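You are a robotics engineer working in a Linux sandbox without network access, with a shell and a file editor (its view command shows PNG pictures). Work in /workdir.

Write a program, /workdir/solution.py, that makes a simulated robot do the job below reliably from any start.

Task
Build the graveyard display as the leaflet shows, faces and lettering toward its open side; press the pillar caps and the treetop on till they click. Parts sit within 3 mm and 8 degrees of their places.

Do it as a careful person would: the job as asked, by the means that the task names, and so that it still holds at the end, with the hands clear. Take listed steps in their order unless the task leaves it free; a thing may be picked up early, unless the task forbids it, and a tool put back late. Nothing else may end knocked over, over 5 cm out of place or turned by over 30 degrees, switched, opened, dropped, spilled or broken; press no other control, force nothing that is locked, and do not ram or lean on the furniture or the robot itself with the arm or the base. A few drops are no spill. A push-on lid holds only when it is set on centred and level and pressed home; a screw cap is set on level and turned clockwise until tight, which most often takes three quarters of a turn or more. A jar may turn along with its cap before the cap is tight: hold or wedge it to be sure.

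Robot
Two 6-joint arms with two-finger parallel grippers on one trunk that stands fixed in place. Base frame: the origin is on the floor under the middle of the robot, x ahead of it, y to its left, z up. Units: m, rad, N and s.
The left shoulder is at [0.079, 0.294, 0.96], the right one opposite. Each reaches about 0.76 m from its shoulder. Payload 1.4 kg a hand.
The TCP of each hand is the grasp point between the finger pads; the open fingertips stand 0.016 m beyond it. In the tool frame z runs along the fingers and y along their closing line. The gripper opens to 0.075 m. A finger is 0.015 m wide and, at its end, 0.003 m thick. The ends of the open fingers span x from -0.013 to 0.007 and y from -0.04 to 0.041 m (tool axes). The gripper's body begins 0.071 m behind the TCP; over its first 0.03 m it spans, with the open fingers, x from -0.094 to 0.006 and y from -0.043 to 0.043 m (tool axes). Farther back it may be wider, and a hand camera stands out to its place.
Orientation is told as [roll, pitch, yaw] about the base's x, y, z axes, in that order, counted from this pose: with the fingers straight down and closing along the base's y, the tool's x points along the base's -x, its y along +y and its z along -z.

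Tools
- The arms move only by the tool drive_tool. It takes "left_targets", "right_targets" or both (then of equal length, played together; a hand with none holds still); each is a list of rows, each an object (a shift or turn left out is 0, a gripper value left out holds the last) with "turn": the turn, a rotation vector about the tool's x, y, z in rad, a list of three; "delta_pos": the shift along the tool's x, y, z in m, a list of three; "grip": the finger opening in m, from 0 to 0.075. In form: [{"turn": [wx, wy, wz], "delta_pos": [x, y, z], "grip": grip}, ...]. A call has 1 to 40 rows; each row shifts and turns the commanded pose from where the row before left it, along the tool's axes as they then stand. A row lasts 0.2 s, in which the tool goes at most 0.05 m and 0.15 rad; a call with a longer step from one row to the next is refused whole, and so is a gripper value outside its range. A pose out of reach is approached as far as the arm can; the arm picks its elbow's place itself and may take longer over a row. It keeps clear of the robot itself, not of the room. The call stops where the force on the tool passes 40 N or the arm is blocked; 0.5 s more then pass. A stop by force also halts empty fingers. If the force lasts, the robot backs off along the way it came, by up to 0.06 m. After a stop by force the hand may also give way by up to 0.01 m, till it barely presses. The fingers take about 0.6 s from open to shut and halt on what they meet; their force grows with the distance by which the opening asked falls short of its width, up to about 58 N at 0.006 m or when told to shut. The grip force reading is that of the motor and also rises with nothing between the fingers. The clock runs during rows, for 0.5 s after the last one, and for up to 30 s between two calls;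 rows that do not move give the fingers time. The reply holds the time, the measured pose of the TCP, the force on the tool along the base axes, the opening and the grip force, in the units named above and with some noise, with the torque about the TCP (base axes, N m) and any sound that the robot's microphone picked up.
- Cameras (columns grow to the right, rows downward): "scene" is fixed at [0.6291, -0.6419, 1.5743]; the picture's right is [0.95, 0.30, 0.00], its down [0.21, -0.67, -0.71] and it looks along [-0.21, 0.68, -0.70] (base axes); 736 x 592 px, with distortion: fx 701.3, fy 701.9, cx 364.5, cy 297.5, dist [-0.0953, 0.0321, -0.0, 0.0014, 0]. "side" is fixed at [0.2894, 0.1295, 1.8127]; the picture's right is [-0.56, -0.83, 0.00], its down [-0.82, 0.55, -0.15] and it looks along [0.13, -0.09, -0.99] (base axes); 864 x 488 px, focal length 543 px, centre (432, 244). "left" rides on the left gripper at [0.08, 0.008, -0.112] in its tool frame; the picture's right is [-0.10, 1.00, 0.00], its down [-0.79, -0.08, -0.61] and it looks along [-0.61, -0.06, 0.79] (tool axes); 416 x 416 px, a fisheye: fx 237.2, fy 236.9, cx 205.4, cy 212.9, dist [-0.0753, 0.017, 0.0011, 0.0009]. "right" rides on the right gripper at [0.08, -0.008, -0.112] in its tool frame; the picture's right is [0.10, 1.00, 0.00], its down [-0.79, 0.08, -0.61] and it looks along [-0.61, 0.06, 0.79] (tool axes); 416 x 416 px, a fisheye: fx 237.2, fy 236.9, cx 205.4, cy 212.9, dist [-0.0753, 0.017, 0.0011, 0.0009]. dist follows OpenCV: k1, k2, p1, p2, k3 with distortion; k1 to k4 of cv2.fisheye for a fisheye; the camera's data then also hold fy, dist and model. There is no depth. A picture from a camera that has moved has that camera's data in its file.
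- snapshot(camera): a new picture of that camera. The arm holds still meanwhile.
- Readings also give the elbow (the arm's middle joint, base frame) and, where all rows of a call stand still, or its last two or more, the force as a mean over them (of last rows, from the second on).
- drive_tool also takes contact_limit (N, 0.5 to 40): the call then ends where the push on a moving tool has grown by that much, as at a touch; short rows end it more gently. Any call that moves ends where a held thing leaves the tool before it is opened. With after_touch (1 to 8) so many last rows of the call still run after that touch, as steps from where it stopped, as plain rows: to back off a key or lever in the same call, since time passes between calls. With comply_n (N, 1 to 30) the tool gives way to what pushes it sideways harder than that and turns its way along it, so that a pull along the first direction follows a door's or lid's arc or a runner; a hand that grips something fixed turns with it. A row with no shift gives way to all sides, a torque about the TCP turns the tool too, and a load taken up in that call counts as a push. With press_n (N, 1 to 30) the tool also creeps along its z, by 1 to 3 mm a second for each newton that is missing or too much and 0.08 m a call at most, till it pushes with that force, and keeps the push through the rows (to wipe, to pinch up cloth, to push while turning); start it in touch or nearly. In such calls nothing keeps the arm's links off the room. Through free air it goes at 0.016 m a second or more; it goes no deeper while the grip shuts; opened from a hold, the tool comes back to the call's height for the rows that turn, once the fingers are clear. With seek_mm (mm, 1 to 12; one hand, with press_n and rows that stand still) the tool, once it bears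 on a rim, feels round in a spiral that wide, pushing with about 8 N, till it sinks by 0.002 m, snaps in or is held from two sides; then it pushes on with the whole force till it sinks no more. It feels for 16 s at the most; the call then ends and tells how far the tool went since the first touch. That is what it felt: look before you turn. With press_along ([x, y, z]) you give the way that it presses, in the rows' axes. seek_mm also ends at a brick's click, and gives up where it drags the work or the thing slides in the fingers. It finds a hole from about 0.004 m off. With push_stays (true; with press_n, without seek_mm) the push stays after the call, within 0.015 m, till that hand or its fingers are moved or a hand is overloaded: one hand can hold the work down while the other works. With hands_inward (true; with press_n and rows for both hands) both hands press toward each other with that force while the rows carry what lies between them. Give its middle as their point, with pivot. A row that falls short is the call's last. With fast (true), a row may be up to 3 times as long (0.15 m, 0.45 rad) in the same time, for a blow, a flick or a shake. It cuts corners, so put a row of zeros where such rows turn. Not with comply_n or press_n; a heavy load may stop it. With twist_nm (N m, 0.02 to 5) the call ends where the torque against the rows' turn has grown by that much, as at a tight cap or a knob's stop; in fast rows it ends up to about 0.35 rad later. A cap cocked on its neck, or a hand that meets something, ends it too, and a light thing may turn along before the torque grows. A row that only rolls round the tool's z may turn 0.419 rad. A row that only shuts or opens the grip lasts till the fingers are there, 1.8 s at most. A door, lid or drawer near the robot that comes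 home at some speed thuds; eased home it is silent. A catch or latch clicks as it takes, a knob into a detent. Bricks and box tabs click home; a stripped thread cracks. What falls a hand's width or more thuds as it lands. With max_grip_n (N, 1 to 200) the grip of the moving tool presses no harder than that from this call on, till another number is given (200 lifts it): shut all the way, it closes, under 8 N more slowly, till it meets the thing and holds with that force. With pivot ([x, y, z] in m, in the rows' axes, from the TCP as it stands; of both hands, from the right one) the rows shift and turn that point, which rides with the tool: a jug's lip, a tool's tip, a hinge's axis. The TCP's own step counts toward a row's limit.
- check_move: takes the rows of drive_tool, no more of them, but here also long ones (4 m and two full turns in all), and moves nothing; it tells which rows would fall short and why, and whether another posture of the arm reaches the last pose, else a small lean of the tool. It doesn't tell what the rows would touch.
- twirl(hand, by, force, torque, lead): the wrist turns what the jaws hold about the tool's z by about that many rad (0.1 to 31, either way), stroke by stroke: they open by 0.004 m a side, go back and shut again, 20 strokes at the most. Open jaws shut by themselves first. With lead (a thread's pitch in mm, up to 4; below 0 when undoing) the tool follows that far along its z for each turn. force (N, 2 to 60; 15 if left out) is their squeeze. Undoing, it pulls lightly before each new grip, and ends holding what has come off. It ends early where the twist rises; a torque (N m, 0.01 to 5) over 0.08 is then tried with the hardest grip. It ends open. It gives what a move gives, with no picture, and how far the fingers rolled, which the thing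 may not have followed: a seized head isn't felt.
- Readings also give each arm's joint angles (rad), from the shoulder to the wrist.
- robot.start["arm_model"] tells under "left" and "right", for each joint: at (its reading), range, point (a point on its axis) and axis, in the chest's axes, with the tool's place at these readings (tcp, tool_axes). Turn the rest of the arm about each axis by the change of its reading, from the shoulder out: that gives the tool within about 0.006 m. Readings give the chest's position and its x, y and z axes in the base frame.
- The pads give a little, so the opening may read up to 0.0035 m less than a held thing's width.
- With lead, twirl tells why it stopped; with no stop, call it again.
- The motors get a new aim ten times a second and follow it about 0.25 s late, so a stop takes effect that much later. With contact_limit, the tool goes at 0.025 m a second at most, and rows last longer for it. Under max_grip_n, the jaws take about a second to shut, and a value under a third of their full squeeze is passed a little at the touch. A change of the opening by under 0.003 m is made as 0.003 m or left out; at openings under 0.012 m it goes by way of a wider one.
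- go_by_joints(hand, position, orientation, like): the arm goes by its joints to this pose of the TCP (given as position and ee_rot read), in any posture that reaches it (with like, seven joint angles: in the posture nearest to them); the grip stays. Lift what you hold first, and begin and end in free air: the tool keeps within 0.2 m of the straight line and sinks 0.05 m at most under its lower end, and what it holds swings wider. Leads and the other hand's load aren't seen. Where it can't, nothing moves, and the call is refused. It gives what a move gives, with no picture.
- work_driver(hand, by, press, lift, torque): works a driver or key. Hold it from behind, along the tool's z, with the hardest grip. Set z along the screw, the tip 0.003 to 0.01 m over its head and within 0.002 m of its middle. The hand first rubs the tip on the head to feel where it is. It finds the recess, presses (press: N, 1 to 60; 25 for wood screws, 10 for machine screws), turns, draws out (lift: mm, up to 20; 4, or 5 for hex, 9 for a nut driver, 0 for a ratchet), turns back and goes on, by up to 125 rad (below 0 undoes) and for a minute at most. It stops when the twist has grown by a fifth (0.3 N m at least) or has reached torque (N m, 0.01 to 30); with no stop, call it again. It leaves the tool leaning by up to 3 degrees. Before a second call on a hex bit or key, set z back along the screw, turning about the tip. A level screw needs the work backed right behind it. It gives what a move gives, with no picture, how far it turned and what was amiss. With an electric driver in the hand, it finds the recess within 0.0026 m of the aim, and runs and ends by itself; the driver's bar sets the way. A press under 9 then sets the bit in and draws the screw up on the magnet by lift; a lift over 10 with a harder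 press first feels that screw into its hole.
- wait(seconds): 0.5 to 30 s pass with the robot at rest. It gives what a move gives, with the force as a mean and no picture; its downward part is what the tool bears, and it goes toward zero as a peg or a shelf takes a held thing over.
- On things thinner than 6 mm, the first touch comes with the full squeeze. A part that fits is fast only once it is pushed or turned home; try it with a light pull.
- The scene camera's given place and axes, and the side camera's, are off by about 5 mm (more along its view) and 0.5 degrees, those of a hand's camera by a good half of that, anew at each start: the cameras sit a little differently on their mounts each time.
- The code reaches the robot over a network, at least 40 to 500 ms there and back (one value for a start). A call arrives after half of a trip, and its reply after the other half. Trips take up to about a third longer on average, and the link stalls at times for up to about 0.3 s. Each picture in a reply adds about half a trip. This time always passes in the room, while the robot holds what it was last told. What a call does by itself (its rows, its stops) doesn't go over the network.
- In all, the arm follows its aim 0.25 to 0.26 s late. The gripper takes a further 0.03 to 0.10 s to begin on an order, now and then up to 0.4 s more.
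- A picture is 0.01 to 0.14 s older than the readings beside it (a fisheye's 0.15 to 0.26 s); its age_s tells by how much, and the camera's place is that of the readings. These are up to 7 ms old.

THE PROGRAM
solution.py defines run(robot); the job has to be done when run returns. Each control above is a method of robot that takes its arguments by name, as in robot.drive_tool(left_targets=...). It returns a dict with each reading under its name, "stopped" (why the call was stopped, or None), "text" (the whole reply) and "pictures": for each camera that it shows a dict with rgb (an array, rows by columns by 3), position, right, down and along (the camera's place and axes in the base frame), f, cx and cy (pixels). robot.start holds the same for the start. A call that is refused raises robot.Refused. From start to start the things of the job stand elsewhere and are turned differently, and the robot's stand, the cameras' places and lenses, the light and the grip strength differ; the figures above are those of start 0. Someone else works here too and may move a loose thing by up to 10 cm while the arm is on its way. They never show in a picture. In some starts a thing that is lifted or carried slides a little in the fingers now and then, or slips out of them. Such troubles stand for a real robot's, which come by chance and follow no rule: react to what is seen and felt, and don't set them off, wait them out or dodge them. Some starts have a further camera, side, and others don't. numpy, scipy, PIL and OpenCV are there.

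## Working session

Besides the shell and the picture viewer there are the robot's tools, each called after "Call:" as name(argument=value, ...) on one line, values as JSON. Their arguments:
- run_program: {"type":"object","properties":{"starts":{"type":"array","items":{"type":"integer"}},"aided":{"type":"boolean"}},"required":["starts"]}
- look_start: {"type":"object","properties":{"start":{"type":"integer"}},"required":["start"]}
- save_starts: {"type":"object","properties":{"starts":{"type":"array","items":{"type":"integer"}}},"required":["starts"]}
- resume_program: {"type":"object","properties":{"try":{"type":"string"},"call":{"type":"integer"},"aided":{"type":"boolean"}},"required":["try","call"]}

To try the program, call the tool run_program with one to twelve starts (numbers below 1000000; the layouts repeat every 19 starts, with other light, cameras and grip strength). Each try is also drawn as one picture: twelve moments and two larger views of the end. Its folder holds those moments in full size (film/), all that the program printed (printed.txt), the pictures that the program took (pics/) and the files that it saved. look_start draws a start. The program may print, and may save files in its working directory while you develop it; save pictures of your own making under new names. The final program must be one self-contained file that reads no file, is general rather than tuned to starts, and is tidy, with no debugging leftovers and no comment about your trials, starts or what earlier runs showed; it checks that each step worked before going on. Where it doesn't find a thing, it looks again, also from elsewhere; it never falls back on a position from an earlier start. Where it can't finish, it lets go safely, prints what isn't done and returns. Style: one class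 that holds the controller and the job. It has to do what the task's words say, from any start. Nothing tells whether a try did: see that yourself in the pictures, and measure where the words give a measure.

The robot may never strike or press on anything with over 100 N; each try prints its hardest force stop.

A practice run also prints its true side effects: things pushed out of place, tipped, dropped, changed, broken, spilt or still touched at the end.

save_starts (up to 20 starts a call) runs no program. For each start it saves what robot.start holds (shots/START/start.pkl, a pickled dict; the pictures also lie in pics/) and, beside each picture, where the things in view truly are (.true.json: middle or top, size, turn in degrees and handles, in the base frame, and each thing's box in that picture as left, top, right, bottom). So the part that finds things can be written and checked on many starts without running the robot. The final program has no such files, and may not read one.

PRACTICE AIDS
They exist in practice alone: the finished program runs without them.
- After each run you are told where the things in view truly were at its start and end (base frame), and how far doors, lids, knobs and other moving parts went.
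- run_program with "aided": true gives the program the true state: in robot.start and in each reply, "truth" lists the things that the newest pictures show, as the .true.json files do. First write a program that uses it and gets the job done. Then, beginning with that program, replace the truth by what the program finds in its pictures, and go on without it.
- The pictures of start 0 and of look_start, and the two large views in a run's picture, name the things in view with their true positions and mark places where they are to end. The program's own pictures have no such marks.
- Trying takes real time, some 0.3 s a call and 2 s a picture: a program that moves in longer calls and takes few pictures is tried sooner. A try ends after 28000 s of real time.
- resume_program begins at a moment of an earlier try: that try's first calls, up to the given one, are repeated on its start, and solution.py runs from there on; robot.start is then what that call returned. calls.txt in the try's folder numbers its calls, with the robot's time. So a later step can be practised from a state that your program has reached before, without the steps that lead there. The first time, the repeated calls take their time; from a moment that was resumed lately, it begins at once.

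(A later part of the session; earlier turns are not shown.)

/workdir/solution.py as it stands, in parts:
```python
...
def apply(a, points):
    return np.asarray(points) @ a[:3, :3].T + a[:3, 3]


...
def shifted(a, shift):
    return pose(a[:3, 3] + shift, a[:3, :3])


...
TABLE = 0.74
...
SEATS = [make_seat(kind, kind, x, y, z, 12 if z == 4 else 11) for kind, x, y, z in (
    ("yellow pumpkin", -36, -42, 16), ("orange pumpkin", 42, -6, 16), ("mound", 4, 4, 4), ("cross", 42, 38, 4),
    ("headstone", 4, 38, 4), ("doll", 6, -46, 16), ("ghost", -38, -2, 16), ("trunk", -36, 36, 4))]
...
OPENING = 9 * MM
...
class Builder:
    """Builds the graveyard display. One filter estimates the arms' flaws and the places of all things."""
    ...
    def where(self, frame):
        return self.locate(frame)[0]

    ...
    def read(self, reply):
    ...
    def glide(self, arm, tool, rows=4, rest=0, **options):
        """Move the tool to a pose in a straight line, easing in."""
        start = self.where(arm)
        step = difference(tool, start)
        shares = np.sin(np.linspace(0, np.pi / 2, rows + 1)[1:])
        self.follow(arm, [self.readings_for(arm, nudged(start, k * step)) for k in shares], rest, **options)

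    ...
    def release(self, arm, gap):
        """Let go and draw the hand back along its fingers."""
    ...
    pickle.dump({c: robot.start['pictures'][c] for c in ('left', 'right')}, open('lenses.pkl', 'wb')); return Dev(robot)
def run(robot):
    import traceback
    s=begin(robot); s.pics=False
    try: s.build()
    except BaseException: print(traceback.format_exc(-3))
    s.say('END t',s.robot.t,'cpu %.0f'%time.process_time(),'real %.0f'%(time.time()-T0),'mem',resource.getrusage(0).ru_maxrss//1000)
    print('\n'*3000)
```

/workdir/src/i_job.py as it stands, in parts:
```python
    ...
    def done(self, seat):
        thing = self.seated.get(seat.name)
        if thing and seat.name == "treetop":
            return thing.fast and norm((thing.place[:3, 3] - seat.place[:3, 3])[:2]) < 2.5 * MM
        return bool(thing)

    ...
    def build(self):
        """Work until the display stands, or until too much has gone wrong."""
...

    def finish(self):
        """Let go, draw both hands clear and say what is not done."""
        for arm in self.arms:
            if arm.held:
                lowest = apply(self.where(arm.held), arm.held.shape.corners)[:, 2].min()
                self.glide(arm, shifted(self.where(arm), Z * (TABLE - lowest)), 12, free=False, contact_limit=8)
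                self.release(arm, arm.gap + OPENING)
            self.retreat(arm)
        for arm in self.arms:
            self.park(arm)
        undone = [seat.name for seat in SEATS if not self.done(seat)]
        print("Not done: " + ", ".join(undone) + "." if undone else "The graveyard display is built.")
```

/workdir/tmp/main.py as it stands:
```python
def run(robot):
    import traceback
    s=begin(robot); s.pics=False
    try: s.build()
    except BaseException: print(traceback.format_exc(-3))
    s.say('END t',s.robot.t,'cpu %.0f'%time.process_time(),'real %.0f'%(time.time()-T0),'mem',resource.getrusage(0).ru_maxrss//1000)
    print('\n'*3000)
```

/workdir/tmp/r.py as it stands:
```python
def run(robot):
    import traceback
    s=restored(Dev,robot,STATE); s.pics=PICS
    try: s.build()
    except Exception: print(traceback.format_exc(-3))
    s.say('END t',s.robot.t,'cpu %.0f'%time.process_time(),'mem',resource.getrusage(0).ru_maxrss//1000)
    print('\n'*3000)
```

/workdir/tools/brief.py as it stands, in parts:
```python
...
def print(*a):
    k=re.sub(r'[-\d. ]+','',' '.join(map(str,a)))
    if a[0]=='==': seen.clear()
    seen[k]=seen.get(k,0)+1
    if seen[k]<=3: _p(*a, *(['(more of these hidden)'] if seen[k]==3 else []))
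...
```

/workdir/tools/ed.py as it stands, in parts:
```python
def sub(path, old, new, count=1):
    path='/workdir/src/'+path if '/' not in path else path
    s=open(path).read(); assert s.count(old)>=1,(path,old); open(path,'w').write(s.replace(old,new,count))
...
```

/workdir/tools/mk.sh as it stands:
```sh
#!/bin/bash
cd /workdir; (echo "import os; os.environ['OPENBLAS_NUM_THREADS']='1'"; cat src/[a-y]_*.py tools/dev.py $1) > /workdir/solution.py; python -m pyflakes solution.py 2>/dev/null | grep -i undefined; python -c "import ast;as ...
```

```bash
cd /workdir && cat src/d_grasps.py src/b_things.py; cat tmp/dryA.txt tmp/dryB.txt
```

```text
# ---------------------------------------------------------------- room for the arm

def row_of_balls(start, end, radius, count):
    return np.c_[np.linspace(start, end, count), np.full(count, radius)] * MM


def finger_balls(fine):
    """Balls (x, y, z, radius) that cover the finger on the tool's +y side when the hand is shut."""
    tip, stem = hand_shape(1, 0).solids[:2]
    groups = [(skin(model([tip]), 0.0035 if fine else 0.01), 0), (skin(model([stem]), 0.009 if fine else 0.02), 1.5 * MM)]
    return np.vstack([np.c_[points, np.full(len(points), radius)] for points, radius in groups]
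                     + [row_of_balls((-70, y, -67), (-96, y, -67), 6, 4) for y in (8, 20)])


FINGER_BALLS = {fine: finger_balls(fine) for fine in (False, True)}
PALM_BALLS = np.vstack([row_of_balls((-2, y, -81), (-88, y, -81), 12, 6) for y in (-34, -12, 12, 34)]
                       + [row_of_balls((-44, 0, -100), (-44, 0, -175), 32, 4), row_of_balls((-82, 0, -98), (0, 0, 0), 18, 1)])
LINK_BALLS = [(1, row_of_balls((0, 0, 130), (0, 0, 264), 42, 4)), (2, row_of_balls((-55, 0, 30), (-60, 0, 245), 38, 7)),
              (3, row_of_balls((0, 0, 40), (-62, 0, 68), 43, 2))]


def hand_balls(sides, gap, fine):
    """Balls that cover the hand, with the camera as it sits on the given sides, in the tool's frame."""
    finger = FINGER_BALLS[fine] + [0, gap / 2, 0, 0]
    cameras = [row_of_balls((-10, 0, -112), (75, 8 * side, -121), 8, 9) for side in sides]
    cameras += [row_of_balls((88.5, 9 * side, -123), (0, 0, 0), 17, 1) for side in sides]
    return np.vstack([finger, finger * [1, -1, 1, 1], PALM_BALLS] + cameras)


def lowest_of_hand(tools, gaps):
    """Roughly, the height of the hand's lowest point in each of many poses."""
    ups, fingers = tools[:, 2], np.array([(6.3, 2.7, 15.5), (-4.8, 2.7, 15.5), (-20.9, 5.3, -4.3), (-100, 22, -63)]) * MM
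    heights = ups[:, ::2] @ fingers[:, ::2].T - np.abs(ups[:, 1:2]) * (fingers[:, 1] + gaps[:, None] / 2)
    return ups[:, 3] + np.minimum(heights.min(1), ups[:, :3] @ (0.0885, 0, -0.123) - 0.02)


def carried(places, balls):
    """The middles of the balls for each of many poses, as x, y and z tables."""
    rows = np.moveaxis(places[:, :3], 1, 0).astype(np.float32)
    return rows @ np.c_[balls[:, :3], np.ones(len(balls))].T.astype(np.float32)


def make_obstacle(shape, place, margin=0.0):
    solids = moved(shape.solids, place)
    lows, highs = (np.array([pick(part.corners, 0) for part in solids]) for pick in (np.min, np.max))
    return Record(solids=solids, lows=lows, highs=highs, margin=margin)


def clearance(middles, radii, obstacles, horizon=0.02):
    """For each row of balls, the least room between them and the obstacles, up to a horizon."""
    room = np.full(middles.shape[1], horizon)
    low, high = (middles - radii).min(2), (middles + radii).max(2)
    for obstacle in obstacles:
        reach = horizon + obstacle.margin
        start, end = obstacle.lows.min(0)[:, None] - reach, obstacle.highs.max(0)[:, None] + reach
        rows = np.flatnonzero(np.all((high > start) & (low < end), 0))
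        if not len(rows):
            continue
        near = middles[:, rows]
        row, ball = np.nonzero(np.all((near + radii > start[..., None]) & (near - radii < end[..., None]), 0))
        points = near[:, row, ball]
        gaps = np.full(len(row), reach)
        for part, start, end in zip(obstacle.solids, obstacle.lows, obstacle.highs):
            boxed = np.maximum(start[:, None] - points, points - end[:, None]).max(0) - radii[ball]
            close = np.flatnonzero(boxed < gaps)
            outside = (part.normals @ points[:, close] - part.offsets[:, None]).max(0) - radii[ball[close]]
            gaps[close] = np.minimum(gaps[close], np.maximum(outside, boxed[close]))
        np.minimum.at(room, rows[row], gaps - obstacle.margin)
    return room


# ---------------------------------------------------------------- grasps

PAD_SPOTS = np.array([(-0.5, 0, 10.5), (-2, 0, 4), (0.3, 0, 13.5)]) * MM
PAD_EDGE = np.array([4.5, 0, 11]) * MM
OPENING = 9 * MM
WIDE = 75 * MM
STAND_OFF = 45 * MM
HOVER = 26 * MM
FINGERTIPS = np.array([0.75, 0, 15.5]) * MM
FORK = np.array([0, -1.5, 20.5]) * MM
FORK_PRESSES = np.array([pose(FORK, hand_turn(yaw * DEG, 15 * DEG)) @ pose(-FINGERTIPS) for yaw in (0, 180, 50, 230, 117, 297)])
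FENCE_HOLDS = np.array([pose((x, 0, 0.039), hand_turn(yaw * DEG, tilt * DEG)) @ pose(-PAD_SPOTS[0])
                        for x, yaw, tilt in product((-0.03, 0, 0.03), (0, 180), (0, 20, 40))])
PAST_TWIGS = [((0, 0, z), closing + 180 * (tilt > 0), tilt, 17)
              for z, closing, tilt in product((4, 6), range(-6, 10, 3), (-57, -54, -51, -48, -34, -31, 70, 73, 76, 79))]
FENCE_LEANS = (0, -8, 8, -14, 14, -20, 20, -26, 26, -32, 32)


def pad_spots(kind):
    """Where on the pads a kind may be held. The pads' very ends would squeeze a rod out."""
    return PAD_SPOTS[:{"fence": 1, "trunk": 2}.get(kind.name, 3)]


def room_round(kind, tools, gaps, back):
    """The room that the fingers, opened so wide and drawn back so far, have beside the thing that they pinch."""
    room, own = np.zeros(len(tools)), [make_obstacle(kind.bulk, np.eye(4))]
    for gap in np.unique(gaps):
        balls, alike = hand_balls((-1, 1), gap, True), np.flatnonzero(gaps == gap)
        for rows in np.array_split(alike, 1 + len(alike) // 300):
            room[rows] = clearance(carried(tools[rows] @ pose(-Z * back), balls), balls[:, 3], own, 0.002)
    return room


def make_grasps(kind, families):
    """A table of pinches by family and variant. Any variant of a family leaves the thing held alike.

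    A family gives the hold and poses askew to it from which the thing settles into it, the width, and the spot on the pads."""
    tools, widths, spots = (np.array(column) for column in zip(*families))
    kept = room_round(kind, tools[:, 0], widths, 0) > -1.6 * MM
    tools, widths, spots = tools[kept], widths[kept], spots[kept]
    skews = np.linalg.norm(np.cross(tools[:, :, :3, 1], tools[:, :1, :3, 1]), axis=-1)
    openings = widths[:, None] + OPENING + np.round(12 * skews) * 2 * MM
    middles = tools[:, 0, :3, 3] + (tools[:, 0, :3, :3] @ spots[..., None])[..., 0]
    costs = (spots[:, 2:] > 12 * MM) + skews / (8 * DEG) + 8 * np.abs(middles[:, :1])
    costs += 250 * np.abs(middles[:, 1:2]) * (kind.name != "plinth")
    for column, back in product(range(tools.shape[1]), (0, 0.012, 0.026)):
        rows = np.flatnonzero(np.isfinite(costs[:, 0] + costs[:, column]))
        room = room_round(kind, tools[rows, column], openings[rows, column], back)
        costs[rows, column] += np.where(room > 0.3 * MM, 2 - room / MM, np.inf)
    kept = np.isfinite(costs[:, 0])
    columns = np.tile(np.arange(tools.shape[1]), kind.turns)
    spins = np.repeat([pose(rotation=rot_z(2 * np.pi * k / kind.turns)) for k in range(kind.turns)], tools.shape[1], 0)
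    return Record(tools=spins @ tools[kept][:, columns], held=spins @ tools[kept, :1], openings=openings[kept][:, columns],
                  costs=costs[kept][:, columns], widths=widths[kept], spots=spots[kept], leaning=columns > 0, spins=spins)


def grasp_table(kind):
    """The usual ways to pinch a kind."""
    if not kind.grasps:
        leans, pinches, families = FENCE_LEANS if kind.name == "fence" else (0,), PAST_TWIGS * (kind.name == "treetop"), []
        for middle, yaw, width in kind.pinches:
            yaws = np.arange(12, 372, 15) if yaw is None else np.arange(yaw, yaw + 360, 90 if kind.turns == 4 else 180)
            pinches += product([middle], yaws[yaws - yaws[0] < 360 / kind.turns], range(-180, 180, 10), [width])
        for (middle, closing, tilt, width), spot in product(pinches, pad_spots(kind)):
            attitude = hand_turn((closing - 90) * DEG, tilt * DEG)
            tools = [pose(np.multiply(middle, MM), rot_x(lean * DEG) @ attitude) @ pose(-spot) for lean in leans]
            families.append((tools, width * MM, spot))
        kind.grasps = make_grasps(kind, families)
    return kind.grasps


def settled_lines(kind, yaw, lines):
    """For fingers that close askew along these lines of a thing's frame: the lines along which they end up holding it."""
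    bearings = np.arctan2(lines[:, 1], lines[:, 0])
    if yaw is not None:
        bearings -= wrap(bearings - yaw * DEG, np.pi / 2 if kind.turns == 4 else np.pi)
    return np.c_[np.cos(bearings), np.sin(bearings), np.zeros(len(lines))]


def with_hold(grasps, hold, width, spot):
    """The table with a hand's present hold as its first family."""
    tools, row = grasps.spins @ hold, np.zeros(len(grasps.spins))
    first = dict(tools=tools, held=tools, openings=row + width + OPENING, costs=row, widths=width, spots=spot)
    return Record(leaning=grasps.leaning, **{name: np.concatenate([[value], getattr(grasps, name)]) for name, value in first.items()})


def make_move(arm, grasps, family, variant):
    return Record(arm=arm, width=grasps.widths[family], spot=grasps.spots[family],
                  grasp=grasps.tools[family, variant], held=grasps.held[family, variant],
                  opening=grasps.openings[family, variant], leaning=grasps.leaning[variant])


def approaches(tools, rise):
    """The tool poses, and poses on the ways to them along the fingers and from above."""
    return np.array([tools] + [way for k in (0.4, 1) for way in (tools @ pose(-Z * k * STAND_OFF), pose(Z * k * rise) @ tools)])


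def resting(shape, rotation, x, y, floor=TABLE):
    """The pose of a shape that is turned so and lies on a floor with its middle over x, y."""
    middle = rotation @ shape.middle
    return pose((x - middle[0], y - middle[1], floor - (shape.corners @ rotation[2]).min()), rotation)


PEGS = np.array([(-38, -2), (-36, -42), (6, -46), (42, -6)])


def plinth_shape():
    pockets = [block(i * 68, j * 68, 18.8, 18.8, 4, 18) for i in (-1, 1) for j in (-1, 1)]
    pockets += [block(4, 38, 31, 10.8, 4, 18), block(42, 38, 13, 8.8, 4, 18), block(4, 4, 25.2, 33.2, 4, 18),
                lathe([(8.5, 4), (8.5, 18)], -36, 36)]
    return model([solid(block(0, 0, 168, 168, 0, 16), "grass", [solid(pocket, "bare") for pocket in pockets]),
                  solid(block(0, -74, 84.3, 13.3, 15, 16.3), "label"), solid(block(0, -74, 77, 5.5, 15, 16.35), "text")]
                 + [solid(lathe([(2.7, 15), (2.7, 25.2), (2, 27)], x, y, 12), "peg") for x, y in PEGS])


def pillar_shape():
    grooves = [solid(block(s * 10.1, 0, 10, 5.2, 11.8, 70), "groove") for s in (-1, 1)]
    grooves += [solid(block(0, s * 10.1, 5.2, 10, 11.8, 70), "groove") for s in (-1, 1)]
    return model([solid(block(0, 0, 18, 18, 0, 10.6), "stone"),
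                  solid(block(0, 0, 17.7, 17.7, 9.6, 57.2), "stone", grooves),
                  solid(lathe([(4.3, 56), (4.3, 61.3), (1.9, 64.3)], sides=10), "stone")])


def cap_shape():
    return model([solid(lathe([(11.5, 0), (11.7, 5), (11.3, 7.4), (3, 8.8)], sides=16), "stone",
                        [solid(lathe([(4.2, -3), (4.2, 7)], sides=10), "groove")]),
                  solid(egg((0, 0, 16), (6.65, 6.65, 6.5)), "stone")])


def headstone_shape():
    outline = [(15 * np.cos(a), 39.7 + 14.9 * np.sin(a)) for a in np.linspace(0, np.pi, 9)] + [(15, 0), (-15, 0)]
    return model([solid([(x, y, z) for x, z in outline for y in (-5, 5)], "stone"),
                  solid(block(0, -5, 21, 0.2, 37.3, 44.4), "writing")])


def cross_shape():
    return model([solid(block(0, 0, 12, 8, 0, 57.5), "stone"), solid(block(0, 0, 28, 8, 37, 46), "stone")])


def trunk_shape():
    return model([solid(lathe([(7.6, 0), (7.6, 13.6), (6, 61.4)], sides=14), "bark"),
                  solid(lathe([(2.8, 60), (2.8, 68.3), (0.8, 71)], sides=10), "bark")])


def treetop_shape():
    boughs = [[(-3.7, 1.2, 13.5), (-9.6, 7.8, 28.4), (-9.8, 10.3, 33.9), (-16.3, 12, 47.2)],
              [(5.9, 4.1, 16.9), (11.4, 6.1, 26.4), (15.5, 6.4, 35.1), (20.3, 10.3, 42.7)],
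              [(0.6, -3.9, 15.7), (1.4, -9.7, 23.1), (-1.4, -12.9, 33.5), (0.5, -19.4, 41.5)]]
    twigs = [[(-10.5, 5.4, 25.8), (-17.3, 2.4, 28.9), (-21.9, 1, 35.7)], [(-10, 9, 32.6), (-4.8, 10.2, 38.4), (0.7, 12, 47.8)],
             [(14.8, 5, 31.9), (11.5, 0, 39.9), (11.4, -3.3, 47.8)], [(-1.5, -11.9, 35), (-3.7, -8.6, 39), (-7.1, -5, 48.4)],
             [(0.1, -9.5, 24.7), (8.7, -15.7, 28.7), (12.5, -19, 35.3)]]
    solids = [solid(lathe([(8.2, 0), (8.5, 3.5), (8.4, 12.3), (3.6, 20.6)], sides=14), "bark",
                    [solid(lathe([(3.8, -3), (3.8, 10)], sides=10), "soil")])]
    for lines, radii in ((boughs, (3.2, 2.7, 1.95, 0.95)), (twigs, (1.6, 1.2, 0.55))):
        solids += [solid(limb(line[i], line[i + 1], radii[i], radii[i + 1], 6), "bark")
                   for line in lines for i in range(len(line) - 1)]
    return model(solids)


def mound_shape():
    moss = np.array(lathe([(1, 20.5), (1, 24), (0.71, 26.5)], sides=12)) * (12, 16.1, 1)
    return model([solid(block(0, 0, 23.8, 32, 0, 21.5), "soil"), solid(moss, "moss")])


def pumpkin_shape(paint, radii, height, top):
    profile = zip(radii, np.array([0, 0.13, 0.36, 0.6, 0.85, 1]) * height)
    return model([solid(lathe(profile, sides=14), paint),
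                  solid(lathe([(2.6, height - 2), (1.6, top)], sides=6), "stalk")])


def ghost_shape():
    sheet = solid(lathe([(11.8, 0), (9.7, 27), (8.8, 33), (6.5, 37), (3.5, 39)], sides=16), "white")
    eyes = [solid(egg((s * 3.85, -8.3, 28.9), (1.7, 1.2, 2.2), 6), "ink") for s in (-1, 1)]
    return model([sheet, solid(egg((0, -9.5, 21.9), (1.8, 1.2, 2.5), 6), "ink")] + eyes)


def doll_shape():
    solids = [solid(lathe([(11, 0), (11.5, 3), (10.4, 11), (7.3, 20.5)], sides=14), "dress"),
              solid(egg((0, -0.2, 32.1), (10.5, 10.5, 10.5)), "white"),
              solid(egg((0, 0, 0), (13.3, 12.8, 9.1)) @ rot_x(-0.75).T + (0, 4.5, 35.9), "hair"),
              solid(lathe([(10.5, 21), (9.5, 24)], sides=10), "white"),
              solid(egg((0, -10.6, 32.9), (1.5, 1, 1.3), 6), "hair")]
    for s in (-1, 1):
        solids += [solid(limb((s * 9.6, -1.4, 17.7), (s * 10.5, -7.4, 9.4), 2.3, 2.3, 6), "white"),
                   solid(limb((s * 5.8, -6, 4.2), (s * 7.9, -16, 3.9), 3.1, 3.1, 6), "white"),
                   solid(egg((s * 8, -17, 4.6), (3.1, 2.6, 4.6), 6), "ink"),
                   solid(egg((s * 3.9, -9, 35.3), (1.3, 1, 1.3), 6), "ink")]
    return model(solids)


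def fence_shape():
    solids = [solid(block(s * 59.7, 0, 5.6, 3.6, 0, 44), "iron") for s in (-1, 1)]
    solids += [solid(block(0, 0, 123, 4, low, high), "iron") for low, high in ((4, 8), (30, 33.3))]
    for x in np.arange(-5, 6) * 9.83:
        solids += [solid(block(x, 0, 1.9, 1.9, 4, 39.2), "iron"),
                   solid(block(x, 0, 3.9, 1.9, 39, 39.2) + [(x, 0, 44)], "iron")]
    return model(solids)


def rack_shape():
    slots = [solid(block(0, k * 38.2, 128, 5.6, 4, 30), "bare") for k in (-1, 0, 1)]
    return model([solid(block(0, 0, 142.6, 107.4, 0, 14.6), "wood", slots)])


def stand_shape():
    slots = [block(-51.9, 0, 31.4, 11, 4, 30), block(7.5, 0, 14, 9, 4, 30), lathe([(8.7, 4), (8.7, 30)], 61.8, 0, 14)]
    return model([solid(block(0, 0, 156, 40, 0, 13), "wood", [solid(slot, "bare") for slot in slots])])


def leaflet_shape(x=0.0, y=0.0):
    """A leaning card on its easel, from the middle of its foot."""
    card = [(x + i * 210, y + j + 99 * k, 280 * k) for i in (-1, 1) for j in (0, 3) for k in (0, 1)]
    return model([solid(card, "paper"), solid(block(x, y + 68, 420, 130, 0, 3) + card[1::2], "other")])


def bench_shape():
    """The table, the wall and the other kit, from the middle of the fence rack."""
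    return model([solid(block(500, -2, 1250, 500, -30, 0), "table"), solid(block(500, 455, 2400, 400, -100, 900), "other"),
                  solid(block(533.5, -102.5, 47, 195, 0, 14), "wood"), solid(block(533, -125, 22, 130, 14, 32), "other"),
                  solid(lathe([(4, 14), (4, 95)], 533, -18, 6), "wood"), solid(egg((533, -18, 106), (19, 19, 23), 8), "other"),
                  solid(block(840, -95, 520, 270, 0, 35), "other"), solid(block(840, -40, 400, 110, 0, 90), "other")]
                 + leaflet_shape(740, 110).solids)


def hand_shape(side, gap):
    """The two fingers and their slides, in the tool's frame."""
    def section(z, outer, far, inner):
        return [(x, y, z) for x in (6.3, far) for y in (inner, outer)]

    def slab(x0, x1, y0, y1, z0, z1):
        return [(x, y, z) for x in (x0, x1) for y in (y0, y1) for z in (z0, z1)]

    def finger(points, s):
        return solid([(x, side * s * (gap / MM / 2 + y), z) for x, y, z in points], "hand")

    solids = []
    knuckle = section(-4.3, 5.3, -20.9, 0.6)
    for s, upper in ((1, section(-51.3, 24, -59.5, 3.2) + section(-70.7, 24.5, -75.5, 4.2)),
                     (-1, section(-55.1, 25.8, -62.6, 3.4) + section(-62.7, 25.3, -68.9, 3.8))):
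        solids += [finger(section(15.5, 2.75, -4.8, 0.4) + section(9.3, 4.5, -10.9, 0.5) + knuckle, s),
                   finger(knuckle + upper, s)]
    return model(solids + [finger(slab(7, -12, -34.6, 5, -64.5, -70.7), 1), finger(slab(7, -12, -34.6, -6, -70.7, -78), 1),
                           finger(slab(-80, 0, 4, 24.5, -70.7, -66.7), 1)])


PALM = model([solid(block(-40, 0, 96, 92, -99, -73), "hand"), solid(lathe([(33, -95), (33, -170)], -44, 0, 12), "hand")])


BEAM = model([solid(block(60, 0, 270, 900, 815, 900), "hand"), solid(lathe([(45, 900), (45, 1900)], 10, 0, 8), "hand")])
BENCH = bench_shape()
FURNITURE = model(bench_shape().solids[1:])
OPEN_TABLE = model([solid(block(700, 0, 1000, 2000, 710, 740), "table")])
TABLE = 0.74
ROUND = 24
X, Y, Z = np.eye(3)


def make_kind(name, shape, turns, pinches=(), rests=(), rights=0, bulk=None, rough=0.2, vivid=1.0, face=(), tips=()):
    """turns: in how many yaws it looks the same. pinches: middle, yaw of the closing line (None for any) and width.

    rests: what points up when it lies on the table. rights: from what lean, in degrees, it falls upright.
    rough: by how many mm the model is off. vivid: how well its paints stand out from the table.
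    face: marks that tell its front, as dark spots, plain spots beside them, their normal and their contrast.
    tips: pinches at its very top, for the pads' lower edges when the arm is stretched out level."""
    rests = [np.array(up) / norm(up) for up in (Z, *rests)]
    return Record(name=name, shape=shape, turns=turns, pinches=pinches, rights=rights, bulk=bulk or shape, grasps=None,
                  rough=rough * MM, vivid=vivid, face=face, tips=tips, rests=rests, usual=rests[name == "treetop"],
                  points=skin(bulk or shape, 0.006),
                  dots=dotted(shape, 240 if shape.radius < 0.06 else 900))


def upright_pinches(heights, yaw, width):
    return [((0, 0, z), yaw, width) for z in heights]


KINDS = {kind.name: kind for kind in [
    make_kind("plinth", plinth_shape(), 1, [((*(a + b) / 2, 24), np.arctan2(*(b - a)[::-1]) / DEG, norm(b - a) + 5.4)
                                            for a, b in zip(PEGS, PEGS[1:])], rough=0.08),
    make_kind("rack", rack_shape(), 2), make_kind("stand", stand_shape(), 1), make_kind("leaflet", leaflet_shape(), 1),
    make_kind("yellow pumpkin", pumpkin_shape("yellow", (7.5, 9.8, 11.3, 11.2, 9.2, 5), 18.3, 23.6), ROUND,
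              upright_pinches([8], None, 23), [X, (1, 0, -1)], 20, rough=0.4),
    make_kind("orange pumpkin", pumpkin_shape("orange", (8, 12.3, 14.7, 14.6, 12, 5), 23.5, 28.8), ROUND,
              upright_pinches([11], None, 30), [X, (1, 0, -1)], 20, rough=0.4),
    make_kind("mound", mound_shape(), 2, upright_pinches([10, 19.5], 0, 24) + upright_pinches([10, 19.5], 90, 32),
              [X, Y, -Z], 20, rough=0.3),
    make_kind("cross", cross_shape(), 2, upright_pinches([26, 41, 51], 90, 8) + upright_pinches([26, 53], 0, 12)
              + [((0, y, 41.5), 0, 28) for y in (0, -3, 3)], [Y], tips=[((0, 0, 53.5), 0, 12), ((0, 0, 53.5), 90, 8)]),
    make_kind("headstone", headstone_shape(), 1, upright_pinches([28, 42], 90, 10) + upright_pinches([22], 0, 30)
              + [((0, y, 34), 0, 30) for y in (0, -3, 3)],
              [X, -X, Y, -Y], face=[([(x, -5, z) for x in np.arange(-9, 10, 1.5) for z in (38.5, 41, 43.5)],
                                     [(x, -5, z) for x in np.arange(-8, 9, 2) for z in (21, 24, 47.5)], -Y, 0.16)]),
    make_kind("doll", doll_shape(), 1, upright_pinches([15.5], None, 22), [X, -X, -Y, (0, 1, 0.2)],
              bulk=model([solid(lathe([(11.5, 0), (11.5, 20), (10, 38), (5, 45)], sides=16), "dress"),
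                          solid(block(0, -10, 21, 16, 0, 7), "white")]), rough=0.5, vivid=0.5),
    make_kind("ghost", ghost_shape(), 1, upright_pinches([12, 20], None, 22), [X, -X, Y, -Y], rough=0.4,
              face=[([(x, y, z)], [(0.9 * x, 0.9 * y, z + 4.5), (x, y, z - 4.5), (x - 3.8, y + 1, z), (x + 3.8, y + 1, z)],
                     np.array([x, y, 2]) / norm([x, y, 2]), 0.6)
                    for x, y, z in ((-3.85, -8.9, 28.9), (3.85, -8.9, 28.9), (0, -10.3, 21.9))]),
    make_kind("trunk", trunk_shape(), ROUND, upright_pinches([26, 40, 54], None, 14), [X],
              tips=[((0, 0, 57.5), None, 12.3), ((0, 0, 64.5), None, 5.6)]),
    make_kind("pillar", pillar_shape(), 4, upright_pinches([24, 37, 49], 0, 18), [X],
              tips=[((0, 0, 53.5), 0, 18), ((0, 0, 53.5), 45, 25)]),
    make_kind("fence", fence_shape(), 2, [((x, 0, 39), 90, 4) for x in (0, -30, 30)], [Y],
              bulk=model([solid(block(0, 0, 125, 4, 0, 44), "iron")]), rough=0.12),
    make_kind("cap", cap_shape(), ROUND, upright_pinches([7], None, 23.4), [X, (0.9, 0, -0.42)], 30),
    make_kind("treetop", treetop_shape(), 1, upright_pinches([6], None, 17),
              [(-0.06, -0.99, 0.1), (0.89, 0.44, 0.1), (-0.8, 0.6, 0.1)], rough=0.4)]}


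def make_seat(name, kind, x, y, z, depth, yaw=0, on=(), base="plinth"):
    """A place for a part on a base: how deep the part goes in, and the seats whose parts carry it."""
    return Record(name=name, kind=KINDS[kind], place=pose(np.array([x, y, z]) * MM, rot_z(yaw * DEG)),
                  depth=depth * MM, on=on, base=base, clicks=kind in ("cap", "treetop"))


CORNERS = {"back left": (-68, 68), "back right": (68, 68), "front left": (-68, -68), "front right": (68, -68)}
SEATS = [make_seat(kind, kind, x, y, z, 12 if z == 4 else 11) for kind, x, y, z in (
    ("yellow pumpkin", -36, -42, 16), ("orange pumpkin", 42, -6, 16), ("mound", 4, 4, 4), ("cross", 42, 38, 4),
    ("headstone", 4, 38, 4), ("doll", 6, -46, 16), ("ghost", -38, -2, 16), ("trunk", -36, 36, 4))]
SEATS += [make_seat(corner + " pillar", "pillar", x, y, 4, 12) for corner, (x, y) in CORNERS.items()]
SEATS += [make_seat("back fence", "fence", 0, 68, 16, 45.5, 0, ("back left pillar", "back right pillar")),
          make_seat("left fence", "fence", -68, 0, 16, 45.5, 90, ("front left pillar", "back left pillar")),
          make_seat("right fence", "fence", 68, 0, 16, 45.5, 90, ("front right pillar", "back right pillar"))]
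SEATS += [make_seat(corner + " cap", "cap", x, y, 61.5, 7.2, 0, (corner + " pillar",)) for corner, (x, y) in CORNERS.items()]
SEATS += [make_seat("treetop", "treetop", -36, 36, 65.4, 9.6, 0, ("trunk",))]

SLOTS = [make_seat(f"slot {k + 2}", "fence", 0, k * 38.2, 4, 10.6, base="rack") for k in (-1, 0, 1)]
SLOTS += [make_seat(kind + " slot", kind, x, 0, 4, 9, base="stand") for kind, x in (("headstone", -51.9), ("cross", 7.5), ("trunk", 61.8))]

SEAT_DOUBT = np.array([1, 1, 1.5, 2.5, 2.5, 4])
RACK_PLAY = np.array([1.5, 0.5, 0, 2, 0, 0.2])
STAND_ON_BENCH = pose((0.3885, 0.003, 0))
LANDMARKS = dotted(model([solid(block(215, -85, 680, 330, -1, 0), "table"), BENCH.solids[2]] + KINDS["rack"].shape.solids
                         + moved(KINDS["stand"].shape.solids, STAND_ON_BENCH)), 2400)
LEAFLET_FOOT = dotted(model([solid([(i * 210, j + 35 * k, 99 * k) for i in (-1, 1) for j in (0, 1) for k in (0, 1)], "paper")]), 1500)
```

```bash
cd /workdir && head -30 src/a_geometry.py && grep -n "self.note(" src/*.py | wc -l && sleep 200; cat tmp/dryA.txt tmp/dryB.txt
```

```text
from collections import Counter
from itertools import islice, product
from types import SimpleNamespace as Record

import cv2
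import numpy as np
from scipy.linalg import block_diag
from scipy.ndimage import maximum_filter
from scipy.sparse.csgraph import shortest_path
from scipy.spatial import ConvexHull
from scipy.spatial.transform import Rotation

cv2.setNumThreads(1)
MM = 0.001
DEG = np.pi / 180
UNITS = np.array([MM, MM, MM, DEG, DEG, DEG])
UP = np.array([0.0, 0.0, 1.0])


# ---------------------------------------------------------------- rigid motions

def turn(vector):
    return cv2.Rodrigues(np.asarray(vector, float))[0]


def turn_vector(matrix):
    return Rotation.from_matrix(matrix).as_rotvec()


def rot_x(a):
25
The graveyard display is built.
fixed0 moves 22 drags 1 cpu 22 {} [('doll', 5), ('treetop', 10)]
The graveyard display is built.
fixed1 moves 20 drags 0 cpu 33 {} [('yellow pumpkin', 5), ('mound', 4), ('treetop', 10)]
The graveyard display is built.
fixed2 moves 25 drags 0 cpu 36 {} [('headstone', 15), ('headstone', 7), ('back right cap', 13), ('front right cap', 11), ('front right cap', 6), ('treetop', 9), ('treetop', 5)]
    left start [578.2 332.1 802.3] tilt 10 [-0.06  1.22  0.61  1.15  1.56 -0.02] held gap 23 own 30 [('leaflet', 14)]
    left goal [412.8 -21.3 851.6] tilt 10 [0.72 0.9  1.01 1.1  1.67 0.68] held gap 23 own 30 []
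The graveyard display is built.
fixed3 moves 23 drags 0 cpu 32 {'no clear route:cap': 1} [('mound', 6), ('back right cap', 5), ('treetop', 8)]
The graveyard display is built.
fixed4 moves 21 drags 1 cpu 17 {} [('mound', 5), ('treetop', 11), ('treetop', 5)]
The graveyard display is built.
fixed5 moves 27 drags 1 cpu 25 {} [('headstone', 4), ('doll', 6), ('back right cap', 4), ('treetop', 10), ('treetop', 6)]
The graveyard display is built.
fixed6 moves 26 drags 1 cpu 27 {} [('mound', 9), ('mound', 4), ('headstone', 8), ('ghost', 8), ('treetop', 9), ('treetop', 5)]
The graveyard display is built.
fixed9 moves 28 drags 1 cpu 34 {'no way to move the pillar:pillar': 1} [('headstone', 5), ('front right pillar', 16), ('right fence', 5), ('back right cap', 10), ('back right cap', 5), ('treetop', 10)]
The graveyard display is built.
fixed10 moves 25 drags 1 cpu 27 {} [('doll', 4), ('right fence', 5), ('treetop', 9), ('treetop', 6)]
The graveyard display is built.
fixed11 moves 24 drags 1 cpu 25 {} [('mound', 6), ('treetop', 11)]
The graveyard display is built.
fixed12 moves 23 drags 0 cpu 29 {} [('mound', 4), ('front right cap', 5), ('treetop', 10), ('treetop', 5)]
The graveyard display is built.
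fixed13 moves 23 drags 0 cpu 40 {} [('mound', 6), ('front right cap', 5), ('treetop', 15), ('treetop', 9)]
The graveyard display is built.
fixed14 moves 24 drags 1 cpu 23 {} [('yellow pumpkin', 4), ('mound', 6), ('right fence', 5), ('back right cap', 5), ('front right cap', 7), ('treetop', 10)]
The graveyard display is built.
fixed15 moves 23 drags 1 cpu 15 {} [('yellow pumpkin', 8), ('right fence', 4), ('front left cap', 9), ('front right cap', 5), ('treetop', 5)]
```

```bash
cd /workdir && cat tools/brief.py tools/lines.sh tools/res.sh tools/pic.py; grep -n "self.note(" src/*.py | cut -c1-170
```

```text
import sys,re,glob
# usage: brief.py RUNPREFIX [level]
lev=int(sys.argv[2]) if len(sys.argv)>2 else 1
_p=print; seen={}
def print(*a):
    k=re.sub(r'[-\d. ]+','',' '.join(map(str,a)))
    if a[0]=='==': seen.clear()
    seen[k]=seen.get(k,0)+1
    if seen[k]<=3: _p(*a, *(['(more of these hidden)'] if seen[k]==3 else []))
for d in sorted(glob.glob(f'/workdir/runs/{sys.argv[1]}*')):
    n=0; print('==',d.split('/')[-1]); tb=False; late=False; plans=0; plan=None
    for l in open(d+'/printed.txt'):
        l=re.sub(' +',' ',l.rstrip()); w=l.split()
        if l.startswith('Traceback'): tb=True
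        if tb and w and 'END' not in l: print(l[:150]); continue
        if len(w)<2: continue
        if w[1]=='try': n+=1
        elif w[1]=='PLAN':
            n=0; late=True; plans+=1; plan=re.sub(r'cpu\d+ ','',l)[:115]
            if lev: print(plan); plan=None
        elif w[1]=='PLACED':
            if lev and (w[-1] in('True','False')) or 'False' in w: print('  ',n,l[:120])
        elif w[1] in('TROUBLE','!','END','GAP') or w[0] in('Not','The') or (w[1]=='FOUND' and late and lev) or (lev and w[1] in('DRAG','FACED','handle','fork')):
            if w[1]=='!' and 'snap' in l: continue
            if plan and w[1] in('TROUBLE','!'): print(plan); plan=None
            print('  ',l[:150], f'plans {plans}' if w[1]=='END' else '')
#!/bin/bash
# lines.sh RUN from to
awk -v a=$2 -v b=$3 'NF>1 && $1+0>=a && $1+0<=b' /workdir/runs/$1/printed.txt | sed 's/  */ /g' | cut -c1-${4:-130}
#!/bin/bash
# res.sh RUN CALL [pics]
cd /workdir; (printf "STATE='/workdir/runs/$1/state_%04d.pkl'; PICS=${3:-False}\n" $2; cat tmp/r.py) > tmp/r2.py; ls runs/$1/state_$(printf %04d $2).pkl && tools/mk.sh tmp/r2.py
import sys,glob,cv2,numpy as np
sys.path.insert(0,'/workdir/tools'); from tile import tile
# pic.py RUN call... : the pictures taken at these calls (snapshot calls), cropped
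d='/workdir/runs/'+sys.argv[1]; snaps=[int(l.split()[0]) for l in open(d+'/calls.txt') if 'snapshot' in l]
fs=[f for f in sorted(glob.glob(d+'/pics/*.png'),key=lambda f:int(f.split('/')[-1].split('_')[0]) if f.split('/')[-1][0].isdigit() else 0) if '/000_' not in f and '_end' not in f]
full='full' in sys.argv; snaps=snaps[-len(fs):]; ims=[]; names=[]
for n in [int(x) for x in sys.argv[2:] if x!='full']:
    k=int(np.argmin(np.abs(np.array(snaps)-n))); im=cv2.imread(fs[k])[::-1,::-1]
    im=im if full else cv2.resize(im[120:340,100:320],None,fx=1.5,fy=1.5,interpolation=cv2.INTER_CUBIC)
    ims.append((255*(im/255.)**.7).astype('uint8')); names.append(str(snaps[k]))
print(len(fs),len(snaps)); cv2.imwrite('/workdir/tmp/a.png',tile(ims,4 if not full else 3,names))
src/e_core.py:176:        self.note("reply", reply)
src/e_core.py:218:        self.note("lag", error, surprise, arm)
src/e_core.py:359:        self.note("track", view, thing, found)
src/e_core.py:391:                    self.note("gap", thing, gain, covered)
src/f_find.py:70:        self.note("bench", place[0, :3, 3] * 1e3, yaw_of(place[0]) / DEG, gain, covered)
src/f_find.py:268:            self.note("found", thing, guess.totals)
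src/f_find.py:309:            self.note("signs", thing.kind.name, best * 5, thing.signs[0], rivals.max())
src/f_find.py:313:                self.note("faced", thing.kind.name, yaw_of(self.where(thing)) / DEG)
src/h_handle.py:61:            self.note("landed", difference(self.where(arm), tool), arm)
src/h_handle.py:101:        self.note("grip", arm, move)
src/h_handle.py:133:            self.note("pull", force, arm.gap * 1e3, difference(self.where(arm), start) / UNITS)
src/h_handle.py:248:            self.note("down", offset(), aside, seat, arm)
src/h_handle.py:264:            self.note("hover", offset(), aside, seat, arm)
src/h_handle.py:272:                self.note("try", offset(), aside, seat, arm)
src/h_handle.py:302:            self.note("press", force, (apply(self.where(arm), tip) - point) / MM, arm.force, reply["stopped"], self.clicks - heard)
src/h_handle.py:321:        self.note("placed", thing, seat, not self.doubtful)
src/h_handle.py:346:        self.note("plan", thing, seat.name if seat else "aside " + thing.kind.name, move)
src/h_handle.py:370:        self.note("fork", move.arm.name, move.cost)
src/h_handle.py:380:        self.note("placed", tree, seat, tree.fast)
src/i_job.py:49:        self.note("drag", shifts[best] * 1e3, now, costs[best], [thing.kind.name for thing, blocking in blockers if blocking[best]])
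src/i_job.py:75:        self.note("handle", move.thing.kind.name, move.arm.name, move.cost, move.width * 1e3)
src/i_job.py:119:        self.note("opinion", thing, found, np.where(left < 0.5, difference(camera @ found.place, thing.place) / UNITS, np.nan))
src/i_job.py:135:            self.note("placed", thing, seat, self.sits(thing, seat), len(steps), len(opinions[seat.name]))
src/i_job.py:216:            self.note("keep", "")
src/i_job.py:225:                self.note("trouble", trouble)
```

```bash
cd /workdir && PYTHONPATH=tools python - <<'E'
from ed import *
sub('src/i_job.py','''                self.note("trouble", trouble)
''','''                self.note("trouble", trouble)
                print(f"Setback: {trouble}.")
''')
s=open('src/i_job.py').read()
i=s.index('    def finish(self):')
s=s[:i]+'''    def let_go(self, arm):
        """Lower what the hand holds until it touches, and release it."""
        if arm.held:
            lowest = apply(self.where(arm.held), arm.held.shape.corners)[:, 2].min()
            self.glide(arm, shifted(self.where(arm), Z * (TABLE - lowest)), 12, free=False, contact_limit=8)
            self.release(arm, arm.gap + OPENING)

    def finish(self):
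        """Let go, draw both hands clear and say what is not done."""
        for action, arm in product((self.let_go, self.retreat, self.park), self.arms):
            try:
                action(arm)
            except Exception as trouble:
                print(f"Setback with the {arm.name} arm: {trouble}.")
        undone = [seat.name for seat in SEATS if not self.done(seat)]
        print("Not done: " + ", ".join(undone) + "." if undone else "The graveyard display is built.")
'''
open('src/i_job.py','w').write(s)
open('src/z_run.py','w').write('''

def run(robot):
    Builder(robot).build()
''')
open('src/_head.txt','w').write('''"""Builds the graveyard display with a two-armed robot.

The hand cameras find the parts by comparing their pictures with drawn models. One filter estimates the parts' poses together
with the arms' flaws. Each step is planned from what is known then, and checked by sight or by its click before the next.
"""

''')
open('tools/final.py','w').write('''import glob,re,ast,subprocess,sys
s=open('/workdir/src/_head.txt').read()+''.join(open(f).read() for f in sorted(glob.glob('/workdir/src/[a-z]_*.py')))
s=s.replace("""
    def note(self, *what):
        pass
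""","").replace('from collections import Counter\\n','')
s=re.sub(r'\\n *self\\.note\\(.*','',s)
ast.parse(s); out=sys.argv[1] if len(sys.argv)>1 else '/workdir/solution.py'
open(out,'w').write(s); subprocess.run([sys.executable,'-m','pyflakes',out]); print(s.count('\\n'),'lines; longest',max(map(len,s.split('\\n'))))
''')
E
python tools/final.py tmp/final.py; grep -n Counter src/*.py; cat tmp/dryA.txt tmp/dryB.txt | grep fixed | tail -22 | cut -c1-200
```

```text
2856 lines; longest 144
src/a_geometry.py:1:from collections import Counter
fixed0 moves 22 drags 1 cpu 22 {} [('doll', 5), ('treetop', 10)]
fixed1 moves 20 drags 0 cpu 33 {} [('yellow pumpkin', 5), ('mound', 4), ('treetop', 10)]
fixed2 moves 25 drags 0 cpu 36 {} [('headstone', 15), ('headstone', 7), ('back right cap', 13), ('front right cap', 11), ('front right cap', 6), ('treetop', 9), ('treetop', 5)]
fixed3 moves 23 drags 0 cpu 32 {'no clear route:cap': 1} [('mound', 6), ('back right cap', 5), ('treetop', 8)]
fixed4 moves 21 drags 1 cpu 17 {} [('mound', 5), ('treetop', 11), ('treetop', 5)]
fixed5 moves 27 drags 1 cpu 25 {} [('headstone', 4), ('doll', 6), ('back right cap', 4), ('treetop', 10), ('treetop', 6)]
fixed6 moves 26 drags 1 cpu 27 {} [('mound', 9), ('mound', 4), ('headstone', 8), ('ghost', 8), ('treetop', 9), ('treetop', 5)]
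fixed9 moves 28 drags 1 cpu 34 {'no way to move the pillar:pillar': 1} [('headstone', 5), ('front right pillar', 16), ('right fence', 5), ('back right cap', 10), ('back right cap', 5), ('treetop', 10)
fixed10 moves 25 drags 1 cpu 27 {} [('doll', 4), ('right fence', 5), ('treetop', 9), ('treetop', 6)]
fixed11 moves 24 drags 1 cpu 25 {} [('mound', 6), ('treetop', 11)]
fixed12 moves 23 drags 0 cpu 29 {} [('mound', 4), ('front right cap', 5), ('treetop', 10), ('treetop', 5)]
fixed13 moves 23 drags 0 cpu 40 {} [('mound', 6), ('front right cap', 5), ('treetop', 15), ('treetop', 9)]
fixed14 moves 24 drags 1 cpu 23 {} [('yellow pumpkin', 4), ('mound', 6), ('right fence', 5), ('back right cap', 5), ('front right cap', 7), ('treetop', 10)]
fixed15 moves 23 drags 1 cpu 15 {} [('yellow pumpkin', 8), ('right fence', 4), ('front left cap', 9), ('front right cap', 5), ('treetop', 5)]
fixed16 moves 24 drags 1 cpu 21 {} [('front right cap', 7), ('treetop', 6)]
python3.13: No module named pyflakes
```

```bash
cd /workdir && sleep 120; cat tmp/dryA.txt tmp/dryB.txt | grep -A3 -E "fixed(6|7|8|16|17|18)" | cut -c1-300; ps aux | grep dry.py | head
```

```text
fixed6 moves 26 drags 1 cpu 27 {} [('mound', 9), ('mound', 4), ('headstone', 8), ('ghost', 8), ('treetop', 9), ('treetop', 5)]
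The graveyard display is built.
fixed7 moves 27 drags 1 cpu 52 {} [('cross', 7), ('trunk', 13), ('left fence', 4), ('right fence', 5), ('back right cap', 5), ('treetop', 15), ('treetop', 9), ('treetop', 5)]
The graveyard display is built.
fixed8 moves 24 drags 1 cpu 27 {} [('treetop', 25), ('treetop', 5)]
The graveyard display is built.
fixed9 moves 28 drags 1 cpu 34 {'no way to move the pillar:pillar': 1} [('headstone', 5), ('front right pillar', 16), ('right fence', 5), ('back right cap', 10), ('back right cap', 5), ('treetop', 10)]
The graveyard display is built.
--
fixed16 moves 24 drags 1 cpu 21 {} [('front right cap', 7), ('treetop', 6)]
The graveyard display is built.
fixed17 moves 25 drags 1 cpu 25 {} [('ghost', 5), ('front right cap', 7), ('treetop', 9), ('treetop', 5)]
The graveyard display is built.
fixed18 moves 22 drags 1 cpu 24 {} [('treetop', 8)]
agent    14352  0.0  0.0   4320  2644 ?        S    07:44   0:00 grep dry.py
```

```bash
cd /workdir && tools/mk.sh tmp/main.py
```

```text
(no output)
```

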